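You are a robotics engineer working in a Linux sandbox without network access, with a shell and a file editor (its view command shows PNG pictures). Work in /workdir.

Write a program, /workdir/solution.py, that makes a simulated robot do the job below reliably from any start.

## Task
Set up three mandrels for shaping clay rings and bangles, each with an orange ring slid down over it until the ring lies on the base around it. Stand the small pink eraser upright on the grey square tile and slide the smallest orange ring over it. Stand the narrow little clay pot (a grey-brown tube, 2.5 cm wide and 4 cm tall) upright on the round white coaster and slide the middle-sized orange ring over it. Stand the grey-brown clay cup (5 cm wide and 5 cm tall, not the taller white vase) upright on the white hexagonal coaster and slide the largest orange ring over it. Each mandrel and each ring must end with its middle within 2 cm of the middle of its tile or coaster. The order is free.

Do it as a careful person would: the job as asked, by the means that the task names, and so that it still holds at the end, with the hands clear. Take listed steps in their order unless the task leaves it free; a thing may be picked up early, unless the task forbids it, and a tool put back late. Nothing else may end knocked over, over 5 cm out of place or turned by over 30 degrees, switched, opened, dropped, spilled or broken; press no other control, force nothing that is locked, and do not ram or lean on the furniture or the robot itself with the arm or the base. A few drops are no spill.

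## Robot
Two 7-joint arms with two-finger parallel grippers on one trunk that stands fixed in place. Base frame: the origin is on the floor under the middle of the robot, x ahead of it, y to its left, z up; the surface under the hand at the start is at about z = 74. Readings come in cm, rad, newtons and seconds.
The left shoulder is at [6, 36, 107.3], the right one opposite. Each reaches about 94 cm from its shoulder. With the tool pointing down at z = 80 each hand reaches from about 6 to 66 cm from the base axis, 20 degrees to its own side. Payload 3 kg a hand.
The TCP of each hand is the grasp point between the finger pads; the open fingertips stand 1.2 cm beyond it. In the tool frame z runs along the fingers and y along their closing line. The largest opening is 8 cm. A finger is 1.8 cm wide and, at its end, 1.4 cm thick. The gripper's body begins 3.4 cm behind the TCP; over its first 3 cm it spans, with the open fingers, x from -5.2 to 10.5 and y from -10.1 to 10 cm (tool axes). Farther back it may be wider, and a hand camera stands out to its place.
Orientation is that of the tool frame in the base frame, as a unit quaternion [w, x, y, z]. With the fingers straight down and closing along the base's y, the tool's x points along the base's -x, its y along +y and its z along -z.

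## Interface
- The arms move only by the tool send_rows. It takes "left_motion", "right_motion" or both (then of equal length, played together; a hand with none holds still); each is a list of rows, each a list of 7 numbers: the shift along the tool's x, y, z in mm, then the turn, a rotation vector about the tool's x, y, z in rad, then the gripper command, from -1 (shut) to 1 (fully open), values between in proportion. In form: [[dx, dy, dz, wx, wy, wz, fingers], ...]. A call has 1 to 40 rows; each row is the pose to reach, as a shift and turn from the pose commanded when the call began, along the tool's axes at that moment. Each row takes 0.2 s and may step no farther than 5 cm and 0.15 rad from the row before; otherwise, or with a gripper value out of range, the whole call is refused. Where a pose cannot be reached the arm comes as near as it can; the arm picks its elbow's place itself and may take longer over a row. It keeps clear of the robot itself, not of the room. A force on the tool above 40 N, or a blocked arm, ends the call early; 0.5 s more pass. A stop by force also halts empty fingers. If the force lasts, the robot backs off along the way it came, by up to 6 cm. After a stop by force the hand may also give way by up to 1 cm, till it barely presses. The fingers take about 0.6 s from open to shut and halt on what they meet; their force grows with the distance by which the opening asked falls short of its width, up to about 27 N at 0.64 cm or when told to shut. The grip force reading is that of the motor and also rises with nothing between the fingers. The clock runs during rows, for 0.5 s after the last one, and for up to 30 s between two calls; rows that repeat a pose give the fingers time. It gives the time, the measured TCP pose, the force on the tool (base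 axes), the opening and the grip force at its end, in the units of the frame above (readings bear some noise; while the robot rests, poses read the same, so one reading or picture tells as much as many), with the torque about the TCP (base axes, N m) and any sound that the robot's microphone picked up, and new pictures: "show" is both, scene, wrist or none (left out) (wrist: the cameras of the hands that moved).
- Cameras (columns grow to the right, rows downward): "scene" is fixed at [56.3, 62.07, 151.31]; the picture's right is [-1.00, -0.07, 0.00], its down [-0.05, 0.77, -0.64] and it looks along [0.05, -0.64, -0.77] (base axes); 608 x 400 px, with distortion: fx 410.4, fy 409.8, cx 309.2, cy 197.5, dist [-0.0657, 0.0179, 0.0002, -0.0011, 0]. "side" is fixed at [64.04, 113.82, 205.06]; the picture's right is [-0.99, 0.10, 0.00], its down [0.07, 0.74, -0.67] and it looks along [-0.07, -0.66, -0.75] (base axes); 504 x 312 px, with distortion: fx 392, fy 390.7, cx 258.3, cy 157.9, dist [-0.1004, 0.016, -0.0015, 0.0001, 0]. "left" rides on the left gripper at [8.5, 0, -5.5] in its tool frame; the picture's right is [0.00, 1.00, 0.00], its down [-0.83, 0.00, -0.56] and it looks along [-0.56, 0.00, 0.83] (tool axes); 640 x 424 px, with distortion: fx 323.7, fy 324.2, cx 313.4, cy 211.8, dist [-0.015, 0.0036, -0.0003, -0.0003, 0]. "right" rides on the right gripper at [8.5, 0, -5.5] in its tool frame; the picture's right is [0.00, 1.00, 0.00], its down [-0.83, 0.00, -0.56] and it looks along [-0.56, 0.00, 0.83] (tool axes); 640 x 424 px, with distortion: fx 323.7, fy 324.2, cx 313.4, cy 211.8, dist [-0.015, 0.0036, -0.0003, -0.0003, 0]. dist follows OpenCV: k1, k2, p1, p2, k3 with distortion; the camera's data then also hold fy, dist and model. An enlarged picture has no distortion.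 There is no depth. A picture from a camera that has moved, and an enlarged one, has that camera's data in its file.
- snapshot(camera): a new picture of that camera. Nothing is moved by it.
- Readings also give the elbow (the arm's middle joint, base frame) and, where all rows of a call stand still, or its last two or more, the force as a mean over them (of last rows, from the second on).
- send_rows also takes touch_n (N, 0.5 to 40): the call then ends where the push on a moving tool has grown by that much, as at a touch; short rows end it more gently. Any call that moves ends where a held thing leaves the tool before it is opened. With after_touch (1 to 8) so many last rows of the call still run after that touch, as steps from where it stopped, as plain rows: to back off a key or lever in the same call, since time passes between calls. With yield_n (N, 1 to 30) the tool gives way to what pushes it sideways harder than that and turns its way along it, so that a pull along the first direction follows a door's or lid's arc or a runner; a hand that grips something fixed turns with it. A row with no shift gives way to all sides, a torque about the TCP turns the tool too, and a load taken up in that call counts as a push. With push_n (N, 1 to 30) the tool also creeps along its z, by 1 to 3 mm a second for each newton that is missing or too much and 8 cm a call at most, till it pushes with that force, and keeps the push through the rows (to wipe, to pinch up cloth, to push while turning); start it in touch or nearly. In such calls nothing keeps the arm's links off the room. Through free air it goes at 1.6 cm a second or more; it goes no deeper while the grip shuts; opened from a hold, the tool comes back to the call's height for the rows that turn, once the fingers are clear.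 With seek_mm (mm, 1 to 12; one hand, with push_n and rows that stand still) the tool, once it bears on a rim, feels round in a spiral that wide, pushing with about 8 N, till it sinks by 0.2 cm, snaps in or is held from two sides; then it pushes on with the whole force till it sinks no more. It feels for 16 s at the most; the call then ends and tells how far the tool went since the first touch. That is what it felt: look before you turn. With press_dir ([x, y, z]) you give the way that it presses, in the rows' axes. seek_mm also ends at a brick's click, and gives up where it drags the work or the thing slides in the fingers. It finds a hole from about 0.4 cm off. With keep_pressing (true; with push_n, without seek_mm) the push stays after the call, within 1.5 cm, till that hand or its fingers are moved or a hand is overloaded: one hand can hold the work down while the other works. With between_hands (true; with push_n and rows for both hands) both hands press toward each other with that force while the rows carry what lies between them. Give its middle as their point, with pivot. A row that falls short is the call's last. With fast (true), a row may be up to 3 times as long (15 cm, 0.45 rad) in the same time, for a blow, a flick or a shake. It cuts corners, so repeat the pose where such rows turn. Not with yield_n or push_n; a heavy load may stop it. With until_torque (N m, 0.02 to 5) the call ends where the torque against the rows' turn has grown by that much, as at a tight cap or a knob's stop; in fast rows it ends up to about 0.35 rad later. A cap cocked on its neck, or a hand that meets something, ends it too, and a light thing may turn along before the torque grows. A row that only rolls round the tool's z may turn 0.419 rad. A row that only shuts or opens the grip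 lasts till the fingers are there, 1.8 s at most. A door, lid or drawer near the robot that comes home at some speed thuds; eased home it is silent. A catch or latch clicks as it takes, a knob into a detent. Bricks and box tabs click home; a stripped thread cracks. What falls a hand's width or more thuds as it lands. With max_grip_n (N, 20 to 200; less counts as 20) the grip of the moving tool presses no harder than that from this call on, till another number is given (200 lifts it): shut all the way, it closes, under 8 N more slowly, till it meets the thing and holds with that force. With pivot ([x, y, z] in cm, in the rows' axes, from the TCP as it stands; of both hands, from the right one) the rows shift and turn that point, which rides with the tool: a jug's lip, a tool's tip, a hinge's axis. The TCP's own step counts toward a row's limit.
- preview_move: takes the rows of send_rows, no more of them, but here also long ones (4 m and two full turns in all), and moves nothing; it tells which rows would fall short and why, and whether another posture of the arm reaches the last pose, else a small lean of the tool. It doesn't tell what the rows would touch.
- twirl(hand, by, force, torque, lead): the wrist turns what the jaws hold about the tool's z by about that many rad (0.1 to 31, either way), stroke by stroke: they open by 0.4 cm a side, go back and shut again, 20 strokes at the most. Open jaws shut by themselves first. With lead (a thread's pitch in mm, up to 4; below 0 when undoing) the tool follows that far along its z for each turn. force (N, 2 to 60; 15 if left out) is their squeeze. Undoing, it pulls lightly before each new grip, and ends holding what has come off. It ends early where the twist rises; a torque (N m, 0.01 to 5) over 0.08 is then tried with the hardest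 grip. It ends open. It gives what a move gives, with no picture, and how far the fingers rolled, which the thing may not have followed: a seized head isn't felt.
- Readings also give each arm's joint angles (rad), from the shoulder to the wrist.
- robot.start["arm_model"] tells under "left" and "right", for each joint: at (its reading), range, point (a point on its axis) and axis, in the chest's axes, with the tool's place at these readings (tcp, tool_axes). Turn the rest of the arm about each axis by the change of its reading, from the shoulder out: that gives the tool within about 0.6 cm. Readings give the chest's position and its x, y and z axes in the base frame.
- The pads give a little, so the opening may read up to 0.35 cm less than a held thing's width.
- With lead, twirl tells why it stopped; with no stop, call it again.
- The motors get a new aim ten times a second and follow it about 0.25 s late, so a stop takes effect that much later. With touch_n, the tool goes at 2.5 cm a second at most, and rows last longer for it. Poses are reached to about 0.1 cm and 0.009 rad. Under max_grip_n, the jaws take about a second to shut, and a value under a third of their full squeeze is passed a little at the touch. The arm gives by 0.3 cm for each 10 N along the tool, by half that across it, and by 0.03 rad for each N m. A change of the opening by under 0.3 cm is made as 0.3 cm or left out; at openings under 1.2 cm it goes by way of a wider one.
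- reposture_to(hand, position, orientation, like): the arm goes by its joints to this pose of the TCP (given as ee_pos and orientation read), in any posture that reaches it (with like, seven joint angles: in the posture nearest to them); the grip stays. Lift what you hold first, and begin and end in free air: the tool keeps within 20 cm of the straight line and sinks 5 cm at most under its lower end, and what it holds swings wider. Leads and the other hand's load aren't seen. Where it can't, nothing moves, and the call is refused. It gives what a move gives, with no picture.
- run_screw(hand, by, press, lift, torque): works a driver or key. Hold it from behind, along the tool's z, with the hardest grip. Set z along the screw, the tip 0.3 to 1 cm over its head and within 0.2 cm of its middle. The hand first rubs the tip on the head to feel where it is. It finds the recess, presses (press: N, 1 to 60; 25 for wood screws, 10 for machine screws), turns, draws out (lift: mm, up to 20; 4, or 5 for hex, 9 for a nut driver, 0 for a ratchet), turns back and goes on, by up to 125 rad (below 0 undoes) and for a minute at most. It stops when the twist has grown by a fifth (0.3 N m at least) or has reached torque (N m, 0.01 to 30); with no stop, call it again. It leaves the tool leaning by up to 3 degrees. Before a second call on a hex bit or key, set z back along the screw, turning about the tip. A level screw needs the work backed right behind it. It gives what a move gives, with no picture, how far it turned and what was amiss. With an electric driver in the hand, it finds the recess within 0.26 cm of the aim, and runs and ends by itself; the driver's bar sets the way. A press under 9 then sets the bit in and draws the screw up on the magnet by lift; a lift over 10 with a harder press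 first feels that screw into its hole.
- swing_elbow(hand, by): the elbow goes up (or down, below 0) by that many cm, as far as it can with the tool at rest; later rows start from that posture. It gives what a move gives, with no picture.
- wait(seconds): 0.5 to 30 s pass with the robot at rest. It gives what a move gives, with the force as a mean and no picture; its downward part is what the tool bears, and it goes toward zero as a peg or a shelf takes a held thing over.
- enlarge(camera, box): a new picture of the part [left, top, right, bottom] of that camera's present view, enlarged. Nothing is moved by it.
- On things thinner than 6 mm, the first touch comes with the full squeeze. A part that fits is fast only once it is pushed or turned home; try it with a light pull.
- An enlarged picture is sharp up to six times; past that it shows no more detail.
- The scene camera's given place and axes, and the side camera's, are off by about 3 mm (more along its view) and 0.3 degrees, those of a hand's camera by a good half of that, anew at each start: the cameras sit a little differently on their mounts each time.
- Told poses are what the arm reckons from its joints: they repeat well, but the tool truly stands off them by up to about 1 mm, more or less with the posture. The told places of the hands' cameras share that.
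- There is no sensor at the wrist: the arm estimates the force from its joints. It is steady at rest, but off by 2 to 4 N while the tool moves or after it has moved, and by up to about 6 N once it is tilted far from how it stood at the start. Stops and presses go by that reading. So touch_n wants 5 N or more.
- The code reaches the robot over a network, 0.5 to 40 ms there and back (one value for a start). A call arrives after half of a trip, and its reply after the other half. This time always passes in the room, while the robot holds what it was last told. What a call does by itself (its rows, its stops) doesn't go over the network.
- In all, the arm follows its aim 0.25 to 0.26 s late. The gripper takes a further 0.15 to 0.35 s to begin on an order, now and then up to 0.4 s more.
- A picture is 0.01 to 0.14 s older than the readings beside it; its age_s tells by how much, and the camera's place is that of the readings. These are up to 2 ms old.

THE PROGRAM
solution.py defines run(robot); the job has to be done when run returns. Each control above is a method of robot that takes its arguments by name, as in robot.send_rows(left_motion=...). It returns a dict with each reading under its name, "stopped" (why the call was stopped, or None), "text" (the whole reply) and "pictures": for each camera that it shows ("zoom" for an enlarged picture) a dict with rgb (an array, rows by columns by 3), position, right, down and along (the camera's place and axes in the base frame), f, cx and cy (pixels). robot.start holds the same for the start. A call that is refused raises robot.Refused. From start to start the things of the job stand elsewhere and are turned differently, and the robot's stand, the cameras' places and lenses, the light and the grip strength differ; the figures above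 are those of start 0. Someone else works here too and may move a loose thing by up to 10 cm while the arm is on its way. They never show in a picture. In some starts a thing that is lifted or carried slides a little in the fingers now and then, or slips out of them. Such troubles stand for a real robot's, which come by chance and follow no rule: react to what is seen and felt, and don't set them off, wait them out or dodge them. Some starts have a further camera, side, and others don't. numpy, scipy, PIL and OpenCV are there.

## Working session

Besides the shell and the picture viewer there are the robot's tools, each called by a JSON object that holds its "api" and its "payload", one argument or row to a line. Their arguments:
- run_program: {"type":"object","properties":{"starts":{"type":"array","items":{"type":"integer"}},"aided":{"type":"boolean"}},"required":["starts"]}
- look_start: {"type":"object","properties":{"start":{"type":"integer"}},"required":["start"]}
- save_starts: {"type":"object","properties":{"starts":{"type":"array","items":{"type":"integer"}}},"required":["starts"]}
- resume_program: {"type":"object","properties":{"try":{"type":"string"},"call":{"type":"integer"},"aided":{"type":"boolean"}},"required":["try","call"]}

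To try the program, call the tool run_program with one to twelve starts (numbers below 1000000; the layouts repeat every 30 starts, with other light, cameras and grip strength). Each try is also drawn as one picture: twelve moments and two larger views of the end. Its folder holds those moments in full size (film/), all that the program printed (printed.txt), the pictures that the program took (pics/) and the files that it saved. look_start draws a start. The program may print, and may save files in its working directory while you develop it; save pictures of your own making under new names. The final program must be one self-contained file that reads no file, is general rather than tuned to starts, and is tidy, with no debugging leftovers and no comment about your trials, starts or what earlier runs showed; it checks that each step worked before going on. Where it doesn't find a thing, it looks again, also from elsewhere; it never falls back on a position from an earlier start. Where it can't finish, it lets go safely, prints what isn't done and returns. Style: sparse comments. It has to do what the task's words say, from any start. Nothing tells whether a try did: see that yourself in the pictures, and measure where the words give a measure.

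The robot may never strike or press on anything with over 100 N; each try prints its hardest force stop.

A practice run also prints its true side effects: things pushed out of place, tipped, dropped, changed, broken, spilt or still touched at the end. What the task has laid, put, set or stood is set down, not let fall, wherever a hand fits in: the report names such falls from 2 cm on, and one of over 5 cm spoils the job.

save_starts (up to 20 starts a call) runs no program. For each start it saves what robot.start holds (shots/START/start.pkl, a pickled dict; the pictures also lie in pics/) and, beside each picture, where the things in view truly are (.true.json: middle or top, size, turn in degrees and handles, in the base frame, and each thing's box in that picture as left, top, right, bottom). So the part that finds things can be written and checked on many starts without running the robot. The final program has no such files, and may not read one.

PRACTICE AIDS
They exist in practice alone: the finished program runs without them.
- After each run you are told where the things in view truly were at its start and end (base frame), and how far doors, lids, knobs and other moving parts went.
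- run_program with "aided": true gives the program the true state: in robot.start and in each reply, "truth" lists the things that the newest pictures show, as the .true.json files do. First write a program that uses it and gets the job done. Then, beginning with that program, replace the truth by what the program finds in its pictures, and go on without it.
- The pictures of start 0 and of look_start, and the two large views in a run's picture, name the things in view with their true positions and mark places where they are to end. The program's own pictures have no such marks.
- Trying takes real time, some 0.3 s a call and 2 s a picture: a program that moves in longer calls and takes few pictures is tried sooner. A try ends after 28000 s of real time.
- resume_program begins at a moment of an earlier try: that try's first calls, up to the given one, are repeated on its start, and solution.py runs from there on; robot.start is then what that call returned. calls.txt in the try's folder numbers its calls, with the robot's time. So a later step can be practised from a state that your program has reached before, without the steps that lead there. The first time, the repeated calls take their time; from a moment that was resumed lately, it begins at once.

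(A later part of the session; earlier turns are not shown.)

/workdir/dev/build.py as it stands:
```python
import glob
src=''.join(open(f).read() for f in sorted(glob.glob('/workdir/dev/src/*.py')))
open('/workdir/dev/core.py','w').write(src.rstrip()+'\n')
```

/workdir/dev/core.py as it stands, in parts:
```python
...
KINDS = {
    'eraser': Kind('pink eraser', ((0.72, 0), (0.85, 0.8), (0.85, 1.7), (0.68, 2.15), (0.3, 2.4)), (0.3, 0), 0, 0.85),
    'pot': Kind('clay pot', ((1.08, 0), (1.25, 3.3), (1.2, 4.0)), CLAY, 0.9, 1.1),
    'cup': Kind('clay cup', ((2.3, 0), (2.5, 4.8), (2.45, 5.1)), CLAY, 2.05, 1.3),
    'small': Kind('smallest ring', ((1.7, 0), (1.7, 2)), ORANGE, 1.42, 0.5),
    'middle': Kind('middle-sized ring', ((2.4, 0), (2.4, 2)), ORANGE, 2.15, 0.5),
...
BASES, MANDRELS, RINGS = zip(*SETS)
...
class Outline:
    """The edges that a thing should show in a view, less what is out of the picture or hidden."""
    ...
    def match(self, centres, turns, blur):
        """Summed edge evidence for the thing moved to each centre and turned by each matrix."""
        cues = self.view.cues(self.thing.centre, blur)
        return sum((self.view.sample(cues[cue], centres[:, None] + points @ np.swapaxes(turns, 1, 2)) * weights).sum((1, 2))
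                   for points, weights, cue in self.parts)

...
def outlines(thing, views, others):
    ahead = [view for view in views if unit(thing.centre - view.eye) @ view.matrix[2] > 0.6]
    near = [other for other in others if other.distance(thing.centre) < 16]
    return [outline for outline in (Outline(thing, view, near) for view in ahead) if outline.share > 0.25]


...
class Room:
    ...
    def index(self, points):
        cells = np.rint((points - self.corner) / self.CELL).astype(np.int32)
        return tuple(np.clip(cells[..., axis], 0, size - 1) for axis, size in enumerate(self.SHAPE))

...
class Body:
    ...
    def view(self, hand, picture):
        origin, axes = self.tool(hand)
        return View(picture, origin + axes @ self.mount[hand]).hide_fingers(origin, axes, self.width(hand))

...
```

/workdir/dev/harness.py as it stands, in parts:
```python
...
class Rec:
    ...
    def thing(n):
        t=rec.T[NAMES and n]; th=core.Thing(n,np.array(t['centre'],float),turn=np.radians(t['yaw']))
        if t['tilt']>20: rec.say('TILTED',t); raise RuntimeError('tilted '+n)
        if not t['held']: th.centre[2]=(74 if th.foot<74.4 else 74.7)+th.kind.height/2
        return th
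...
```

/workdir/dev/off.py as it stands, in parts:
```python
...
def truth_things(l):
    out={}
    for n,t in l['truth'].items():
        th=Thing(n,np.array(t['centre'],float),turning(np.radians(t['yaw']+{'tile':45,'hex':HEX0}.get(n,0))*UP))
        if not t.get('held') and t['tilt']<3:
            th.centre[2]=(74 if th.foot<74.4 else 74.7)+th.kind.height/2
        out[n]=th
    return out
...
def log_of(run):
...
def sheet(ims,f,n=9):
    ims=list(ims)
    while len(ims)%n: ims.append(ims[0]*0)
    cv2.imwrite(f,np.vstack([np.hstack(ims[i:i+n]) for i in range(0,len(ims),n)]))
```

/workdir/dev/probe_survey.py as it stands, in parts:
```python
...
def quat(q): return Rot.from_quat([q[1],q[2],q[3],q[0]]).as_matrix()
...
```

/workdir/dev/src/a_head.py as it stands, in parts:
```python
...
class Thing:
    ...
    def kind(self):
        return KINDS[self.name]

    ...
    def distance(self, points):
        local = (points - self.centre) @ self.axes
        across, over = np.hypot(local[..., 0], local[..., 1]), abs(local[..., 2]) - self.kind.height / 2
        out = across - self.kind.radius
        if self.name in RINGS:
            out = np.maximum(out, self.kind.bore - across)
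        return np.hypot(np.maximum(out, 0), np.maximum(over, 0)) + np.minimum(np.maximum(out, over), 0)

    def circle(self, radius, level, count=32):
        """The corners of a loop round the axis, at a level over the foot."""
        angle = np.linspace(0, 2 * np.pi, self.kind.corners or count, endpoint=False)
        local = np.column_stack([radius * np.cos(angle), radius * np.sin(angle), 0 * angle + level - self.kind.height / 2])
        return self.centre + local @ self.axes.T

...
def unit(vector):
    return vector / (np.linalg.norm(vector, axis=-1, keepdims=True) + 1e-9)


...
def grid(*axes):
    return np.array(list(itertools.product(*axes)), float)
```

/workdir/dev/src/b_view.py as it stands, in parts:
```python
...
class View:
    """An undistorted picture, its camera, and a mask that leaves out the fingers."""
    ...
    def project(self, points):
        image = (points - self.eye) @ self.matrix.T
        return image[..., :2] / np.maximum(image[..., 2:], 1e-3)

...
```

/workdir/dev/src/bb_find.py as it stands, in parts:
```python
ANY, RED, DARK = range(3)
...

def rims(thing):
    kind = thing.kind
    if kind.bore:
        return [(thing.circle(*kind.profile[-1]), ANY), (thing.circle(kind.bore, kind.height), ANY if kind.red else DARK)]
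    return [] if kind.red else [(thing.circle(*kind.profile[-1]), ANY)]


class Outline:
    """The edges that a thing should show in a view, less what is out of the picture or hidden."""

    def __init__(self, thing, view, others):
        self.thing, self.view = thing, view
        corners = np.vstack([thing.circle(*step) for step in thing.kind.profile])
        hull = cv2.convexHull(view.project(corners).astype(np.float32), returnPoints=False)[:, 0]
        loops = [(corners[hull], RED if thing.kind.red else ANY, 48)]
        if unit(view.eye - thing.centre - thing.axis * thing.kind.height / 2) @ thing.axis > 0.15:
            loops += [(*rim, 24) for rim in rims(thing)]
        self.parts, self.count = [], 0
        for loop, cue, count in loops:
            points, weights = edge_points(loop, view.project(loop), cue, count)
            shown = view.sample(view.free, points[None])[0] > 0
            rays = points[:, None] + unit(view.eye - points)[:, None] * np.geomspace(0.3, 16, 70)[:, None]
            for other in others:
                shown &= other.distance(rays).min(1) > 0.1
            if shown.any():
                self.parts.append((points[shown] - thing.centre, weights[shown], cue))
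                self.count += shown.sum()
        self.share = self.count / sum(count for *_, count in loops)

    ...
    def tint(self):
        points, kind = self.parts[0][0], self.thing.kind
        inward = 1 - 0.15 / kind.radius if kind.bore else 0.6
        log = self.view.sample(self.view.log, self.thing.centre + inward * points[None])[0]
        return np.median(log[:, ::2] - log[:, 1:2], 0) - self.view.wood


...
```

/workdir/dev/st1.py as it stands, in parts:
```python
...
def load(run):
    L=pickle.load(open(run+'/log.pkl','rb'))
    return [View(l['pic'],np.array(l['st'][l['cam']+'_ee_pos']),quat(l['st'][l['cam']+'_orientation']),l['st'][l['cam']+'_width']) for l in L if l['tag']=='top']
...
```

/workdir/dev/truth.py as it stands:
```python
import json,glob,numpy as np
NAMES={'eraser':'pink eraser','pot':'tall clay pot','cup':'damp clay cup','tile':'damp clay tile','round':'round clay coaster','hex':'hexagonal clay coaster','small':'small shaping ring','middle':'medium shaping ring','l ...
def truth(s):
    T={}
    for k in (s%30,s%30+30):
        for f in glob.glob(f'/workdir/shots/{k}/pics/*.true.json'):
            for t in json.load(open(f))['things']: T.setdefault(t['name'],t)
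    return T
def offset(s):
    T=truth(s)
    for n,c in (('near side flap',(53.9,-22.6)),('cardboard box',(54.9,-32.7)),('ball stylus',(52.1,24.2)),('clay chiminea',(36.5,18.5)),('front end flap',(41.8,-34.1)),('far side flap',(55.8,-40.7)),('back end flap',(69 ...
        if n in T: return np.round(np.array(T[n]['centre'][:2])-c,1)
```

View /workdir/dev/m1.png

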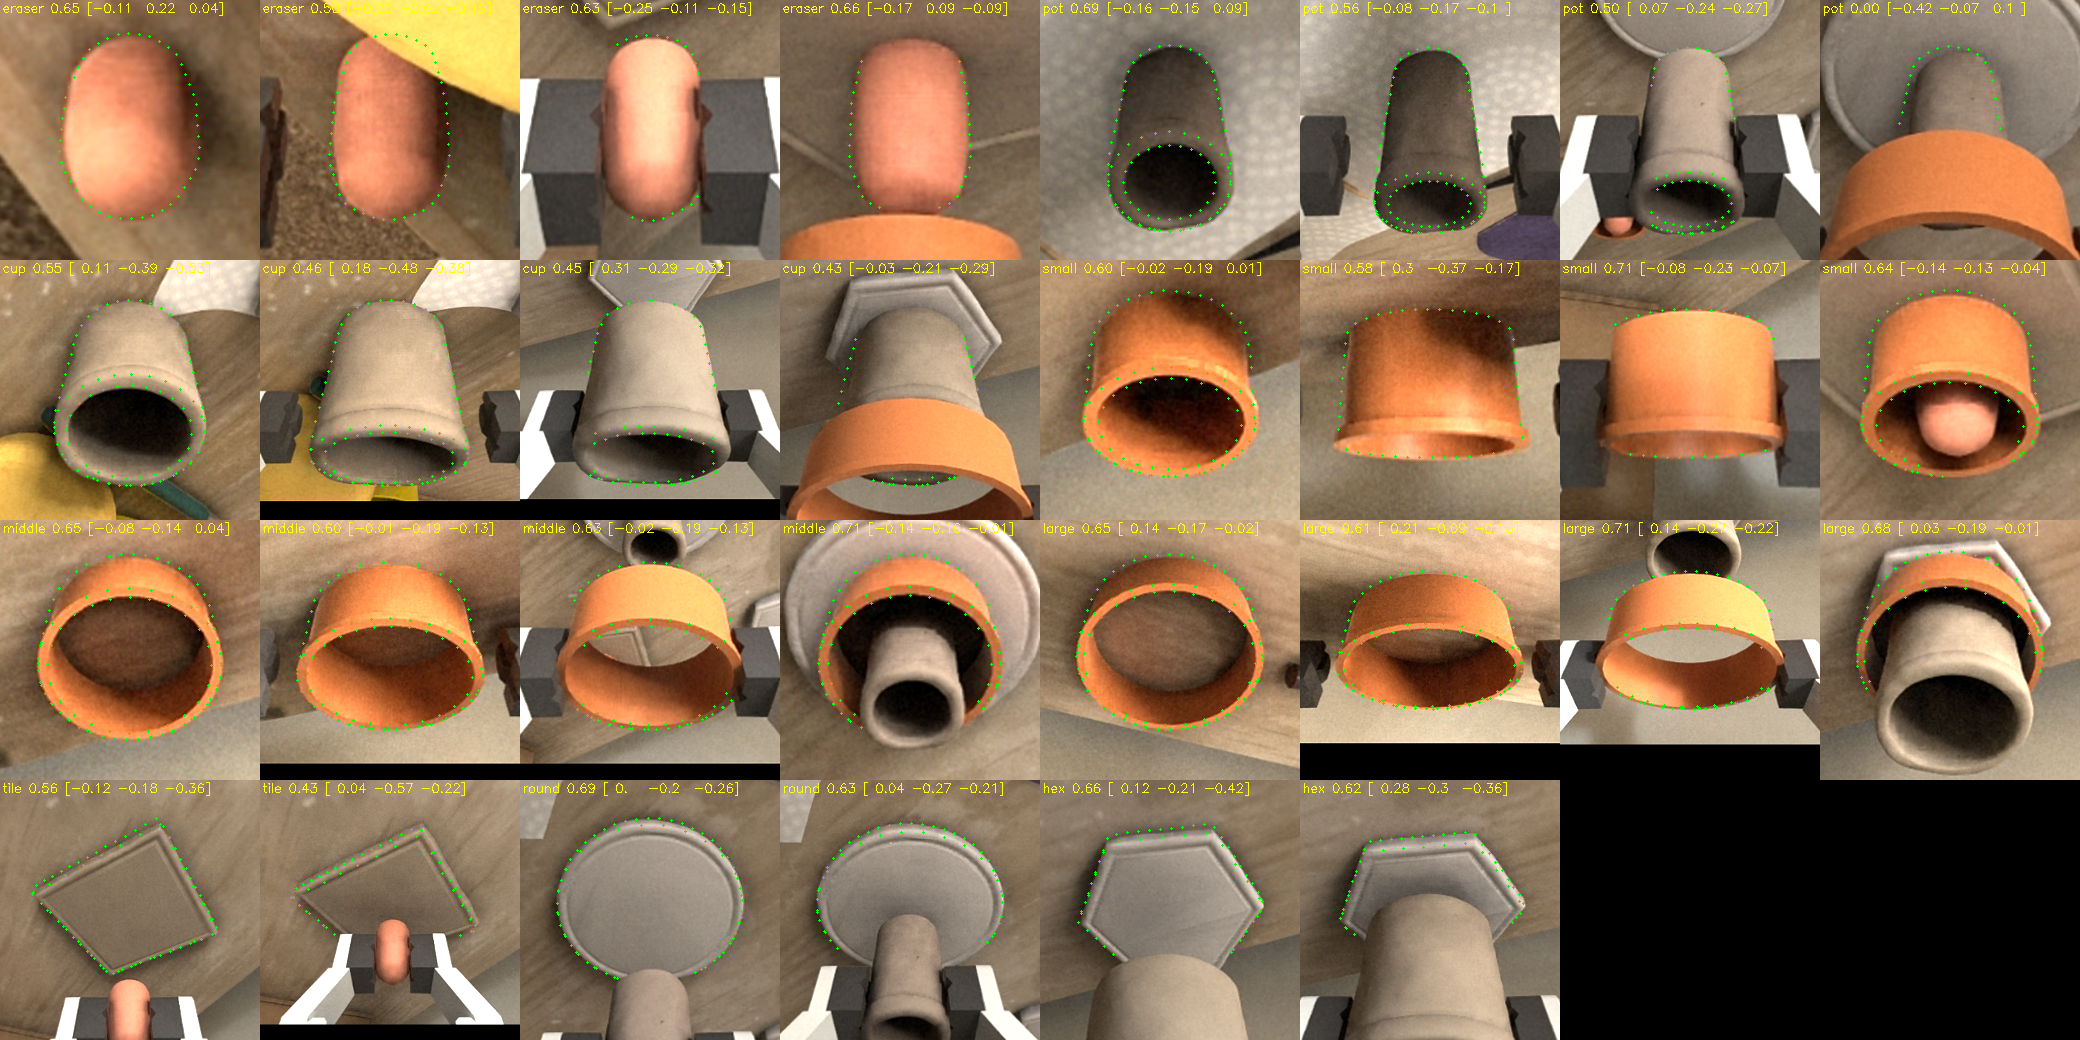

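```bash
cd /workdir && free -g | head -2 && cat > dev/t_prof.py <<'E'
from off import *
import dataclasses
S=[]
for run in sorted(glob.glob('runs/009_*')+glob.glob('runs/010_*')):
    for l in log_of(run)[20:]:
        T=truth_things(l); v=l['view']
        ns=[n for n,t in T.items() if n in l['fresh'] and not l['truth'][n]['held'] and l['truth'][n]['tilt']<2 and np.linalg.norm(t.centre[:2]-l['tool'][0][:2])<(6 if n in BASES else 3)]
        for n in ns:
            oth=[x for k,x in T.items() if k!=n and x.distance(T[n].centre)<8 and (k not in BASES)]
            if not outlines(T[n],[v],oth): continue
            o=Outline(T[n],v,oth)
            if o.share<.55: continue
            c=v.project(T[n].centre); P=v.project(np.vstack([T[n].circle(*s) for s in T[n].kind.profile])); lo=np.clip(P.min(0)-30,0,None).astype(int); hi=(P.max(0)+30).astype(int)
            w=View.__new__(View); K=np.array([[1,0,-lo[0]],[0,1,-lo[1]],[0,0,1.]]); w.lens=K@v.lens; w.matrix=K@v.matrix; w.eye=w.eye0=v.eye; w.wood=v.wood; w.cue_maps={}
            for a in('rgb','log','free'): setattr(w,a,getattr(v,a)[lo[1]:hi[1],lo[0]:hi[0]].copy())
            S.append(dict(key=(run,l['cam']),n=n,t=T[n],v=w,oth=oth,R=l['tool'][1]))
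print(len(S),{n:sum(s['n']==n for s in S) for n in KINDS})
pickle.dump(S,open('dev/cache/crops.pkl','wb'))
E
python3 dev/t_prof.py; cat > dev/t_prof2.py <<'E'
from off import *
import dataclasses
S=pickle.load(open('dev/cache/crops.pkl','rb'))
D={k:np.zeros(3) for k in {s['key'] for s in S}}
def cam(blur):
    for k in D:
        O=[(Outline(s['t'],s['v'],s['oth']),s) for s in S if s['key']==k]
        d=np.zeros(3)
        for step in(.08,.03):
            G=d+grid(*[np.arange(-3,4)*step]*3); I=np.tile(np.eye(3),(len(G),1,1))
            m=sum(o.match(s['t'].centre-G@s['R'].T,I,blur)/o.count for o,s in O if o.count)
            d=G[(m-2*((G+D[k])**2).sum(1)).argmax()]
        D[k]+=d
        for o,s in O: s['v'].eye=s['v'].eye0+s['R']@D[k]
    print('cam mean',np.mean(list(D.values()),0),'sd',np.std(list(D.values()),0),flush=True)
ring=lambda p:(((p[0],0),(p[1],2-p[2]),(p[1],2)),p[3])
M={'eraser':([.62,.8,.4,.82,1.7,.62,2.2,.25],lambda p:(((p[0],0),(p[1],p[2]),(p[3],p[4]),(p[5],p[6]),(p[7],2.4)),0)),
 'pot':([.95,1.08,.3,1.25,3.5,1.15,4.05,.85],lambda p:(((p[0],0),(p[1],p[2]),(p[3],p[4]),(p[5],p[6])),p[7])),
 'cup':([2.,2.25,.6,2.5,4.6,2.3,5.1,1.9],lambda p:(((p[0],0),(p[1],p[2]),(p[3],p[4]),(p[5],p[6])),p[7])),
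 'small':([1.6,1.7,.2,1.42],ring),'middle':([2.3,2.4,.2,2.15],ring),'large':([3.1,3.2,.2,2.95],ring),
 'tile':([4.8,4.8,.45,4.5,.7],lambda p:(((p[0],0),(p[1],p[2]),(p[3],p[4])),0)),
 'round':([3.7,3.75,.45,3.5,.7],lambda p:(((p[0],0),(p[1],p[2]),(p[3],p[4])),0)),
 'hex':([3.75,3.8,.45,3.5,.7],lambda p:(((p[0],0),(p[1],p[2]),(p[3],p[4])),0))}
def setk(n,p):
    pr,b=M[n][1](p); KINDS[n]=dataclasses.replace(KINDS[n],profile=tuple((round(float(a),2),round(float(c),2)) for a,c in pr),bore=round(float(b),2))
    for s in S:
        if s['n']==n:
            s.setdefault('foot',74 if s['t'].foot<74.4 else 74.7); s['t'].centre[2]=s['foot']+KINDS[n].height/2
def score(n,p,blur):
    setk(n,p); v=[]
    for s in S:
        if s['n']==n:
            o=Outline(s['t'],s['v'],s['oth']); v.append(o.match(s['t'].centre[None],np.eye(3)[None],blur)[0]/o.count)
    return np.mean(v)
for n in M: setk(n,M[n][0])
for it,(blur,step) in enumerate(((.08,.08),(.05,.05),(.04,.03),(.04,.02))):
    cam(blur)
    for n,(p,f) in M.items():
        best=score(n,p,blur)
        for i in range(len(p)):
            for sg in(1,-1):
                for _ in range(4):
                    q=list(p); q[i]+=sg*step*(2 if n in MANDRELS and i in(2,4) else 1); v=score(n,q,blur)
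                    if v>best+3e-4: best=v; p[:]=q
                    else: break
        setk(n,p)
        if it==3: print(n,round(best,3),KINDS[n].profile,KINDS[n].bore,flush=True)
pickle.dump(D,open('dev/cache/cams.pkl','wb'))
E
time python3 dev/t_prof2.py
```

```text
               total        used        free      shared  buff/cache   available
Mem:               3           0           3           0           0           3
492 {'eraser': 42, 'pot': 57, 'cup': 61, 'small': 24, 'middle': 35, 'large': 33, 'tile': 76, 'round': 84, 'hex': 80}
cam mean [-0.05  0.07 -0.04] sd [0.15 0.1  0.13]
cam mean [-0.03  0.06 -0.02] sd [0.14 0.11 0.14]
cam mean [-0.01  0.07 -0.04] sd [0.15 0.11 0.16]
cam mean [-0.01  0.07 -0.04] sd [0.15 0.11 0.16]
eraser 0.55 ((0.81, 0.0), (0.88, 0.6), (0.87, 1.64), (0.57, 2.2), (0.3, 2.4)) 0.0
pot 0.569 ((1.11, 0.0), (1.21, 0.14), (1.17, 3.82), (0.91, 3.87)) 0.9
cup 0.507 ((2.21, 0.0), (2.09, 0.6), (2.39, 4.92), (1.93, 4.89)) 1.92
small 0.604 ((1.57, 0.0), (1.72, 1.98), (1.72, 2.0)) 1.49
middle 0.643 ((2.32, 0.0), (2.43, 1.8), (2.43, 2.0)) 2.19
large 0.632 ((3.1, 0.0), (3.24, 1.8), (3.24, 2.0)) 2.98
tile 0.412 ((4.51, 0.0), (4.75, 0.48), (4.58, 0.7)) 0.0
round 0.683 ((3.55, 0.0), (3.81, 0.53), (3.82, 0.54)) 0.0
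hex 0.612 ((3.67, 0.0), (3.8, 0.53), (3.59, 0.75)) 0.0
real	0m32.402s
user	0m31.495s
sys	0m1.052s
```

```bash
cd /workdir && python3 - <<'E'
f='dev/src/bb_find.py'; s=open(f).read()
i=s.index('def rims('); j=s.index('class Outline')
s=s[:i]+s[j:]
s=s.replace('''        if unit(view.eye - thing.centre - thing.axis * thing.kind.height / 2) @ thing.axis > 0.15:
            loops += [(*rim, 24) for rim in rims(thing)]
''','''        if thing.kind.bore and unit(view.eye - thing.centre - thing.axis * thing.kind.height / 2) @ thing.axis > 0.15:
            loops.append((thing.circle(thing.kind.bore, thing.kind.height), DARK if thing.name in MANDRELS else ANY, 32))
''')
s=s.replace("if kind.bore else 0.6","if self.thing.name in RINGS else 0.8")
open(f,'w').write(s)
f='dev/t_prof2.py'; s=open(f).read()
i=s.index("ring=lambda"); j=s.index('def setk')
s=s[:i]+'''ring=lambda p:(((p[0],0),(p[1],1.8),(p[1],2)),p[2])
four=lambda p:(((p[0],0),(p[1],p[2]),(p[3],p[4]),(p[5],p[6])),p[7])
base=lambda p:(((p[0],0),(p[1],p[2]),(p[3],p[4])),p[5])
M={'eraser':([.78,.86,.6,.86,1.65,.6,2.2,.3],lambda p:(((p[0],0),(p[1],p[2]),(p[3],p[4]),(p[5],p[6]),(p[7],2.4)),0)),
 'pot':([1.08,1.18,.2,1.2,3.7,1.05,3.9,.9],four),
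 'cup':([2.1,2.25,.3,2.45,4.7,2.25,5,1.92],four),
 'small':([1.57,1.72,1.49],ring),'middle':([2.32,2.43,2.19],ring),'large':([3.1,3.24,2.98],ring),
 'tile':([4.6,4.8,.45,4.55,.7,4.1],base),'round':([3.6,3.8,.45,3.65,.7,3.3],base),'hex':([3.65,3.8,.45,3.6,.7,3.25],base)}
'''+s[j:]
open(f,'w').write(s)
E
python3 dev/t_prof2.py
cat > dev/t_cal.py <<'E'
from off import *
D=pickle.load(open('dev/cache/cams.pkl','rb')); ims=[]; data=[]
for (run,h),d in sorted(D.items()):
    L=[l for l in pickle.load(open(run+'/log.pkl','rb'))[2:20] if l['cam']==h]
    l=L[0]; o,a=np.array(l['st'][h+'_ee_pos']),quat(l['st'][h+'_orientation'])
    m=pickle.load(open(run+'/log.pkl','rb')); m=[k for k in m if k['cam']==h][0]; mount=(m['pic']['position']-np.array(m['st'][h+'_ee_pos']))@quat(m['st'][h+'_orientation'])
    p=dict(l['pic'],rgb=np.mean([k['pic']['rgb'] for k in L],0).astype(np.uint8),**{k:l['pic'][k]@a for k in('right','down','along')})
    data.append((run,h,p,mount,d,np.mean([k['st'][h+'_width'] for k in L])))
    v=View(p,mount+d); im=cv2.resize(v.rgb[270:424,:,::-1],None,fx=1.5,fy=1.5)
    for sg in(1,-1):
        P=grid((-.9,.9),(sg*4,sg*4.92),(-.42,1.08)); H=cv2.convexHull(((v.project(P)-[0,270]+.5)*1.5*16-8).astype(np.int32)); cv2.polylines(im,[H],True,(0,255,0),1,shift=4)
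    ims.append(im)
pickle.dump(data,open('dev/cache/fing.pkl','wb')); sheet(ims[:6],'dev/m1.png',2)
E
python3 dev/t_cal.py
```

```text
cam mean [-0.05  0.07 -0.02] sd [0.15 0.11 0.13]
cam mean [-0.07  0.07 -0.01] sd [0.15 0.11 0.15]
cam mean [-0.05  0.08 -0.02] sd [0.15 0.11 0.14]
cam mean [-0.05  0.07 -0.03] sd [0.15 0.11 0.15]
eraser 0.552 ((0.8, 0.0), (0.86, 0.6), (0.86, 1.61), (0.65, 2.15), (0.33, 2.4)) 0.0
pot 0.553 ((1.11, 0.0), (1.18, 0.2), (1.2, 3.8), (1.05, 3.9)) 0.9
cup 0.485 ((2.2, 0.0), (2.09, 0.3), (2.38, 4.96), (2.33, 4.89)) 1.89
small 0.611 ((1.57, 0.0), (1.72, 1.8), (1.72, 2.0)) 1.47
middle 0.661 ((2.3, 0.0), (2.43, 1.8), (2.43, 2.0)) 2.18
large 0.651 ((3.08, 0.0), (3.24, 1.8), (3.24, 2.0)) 2.96
tile 0.376 ((4.44, 0.0), (4.75, 0.45), (4.63, 0.7)) 4.21
round 0.604 ((3.52, 0.0), (3.8, 0.58), (3.7, 0.7)) 3.38
hex 0.586 ((3.65, 0.0), (3.8, 0.56), (3.67, 0.68)) 3.3
```

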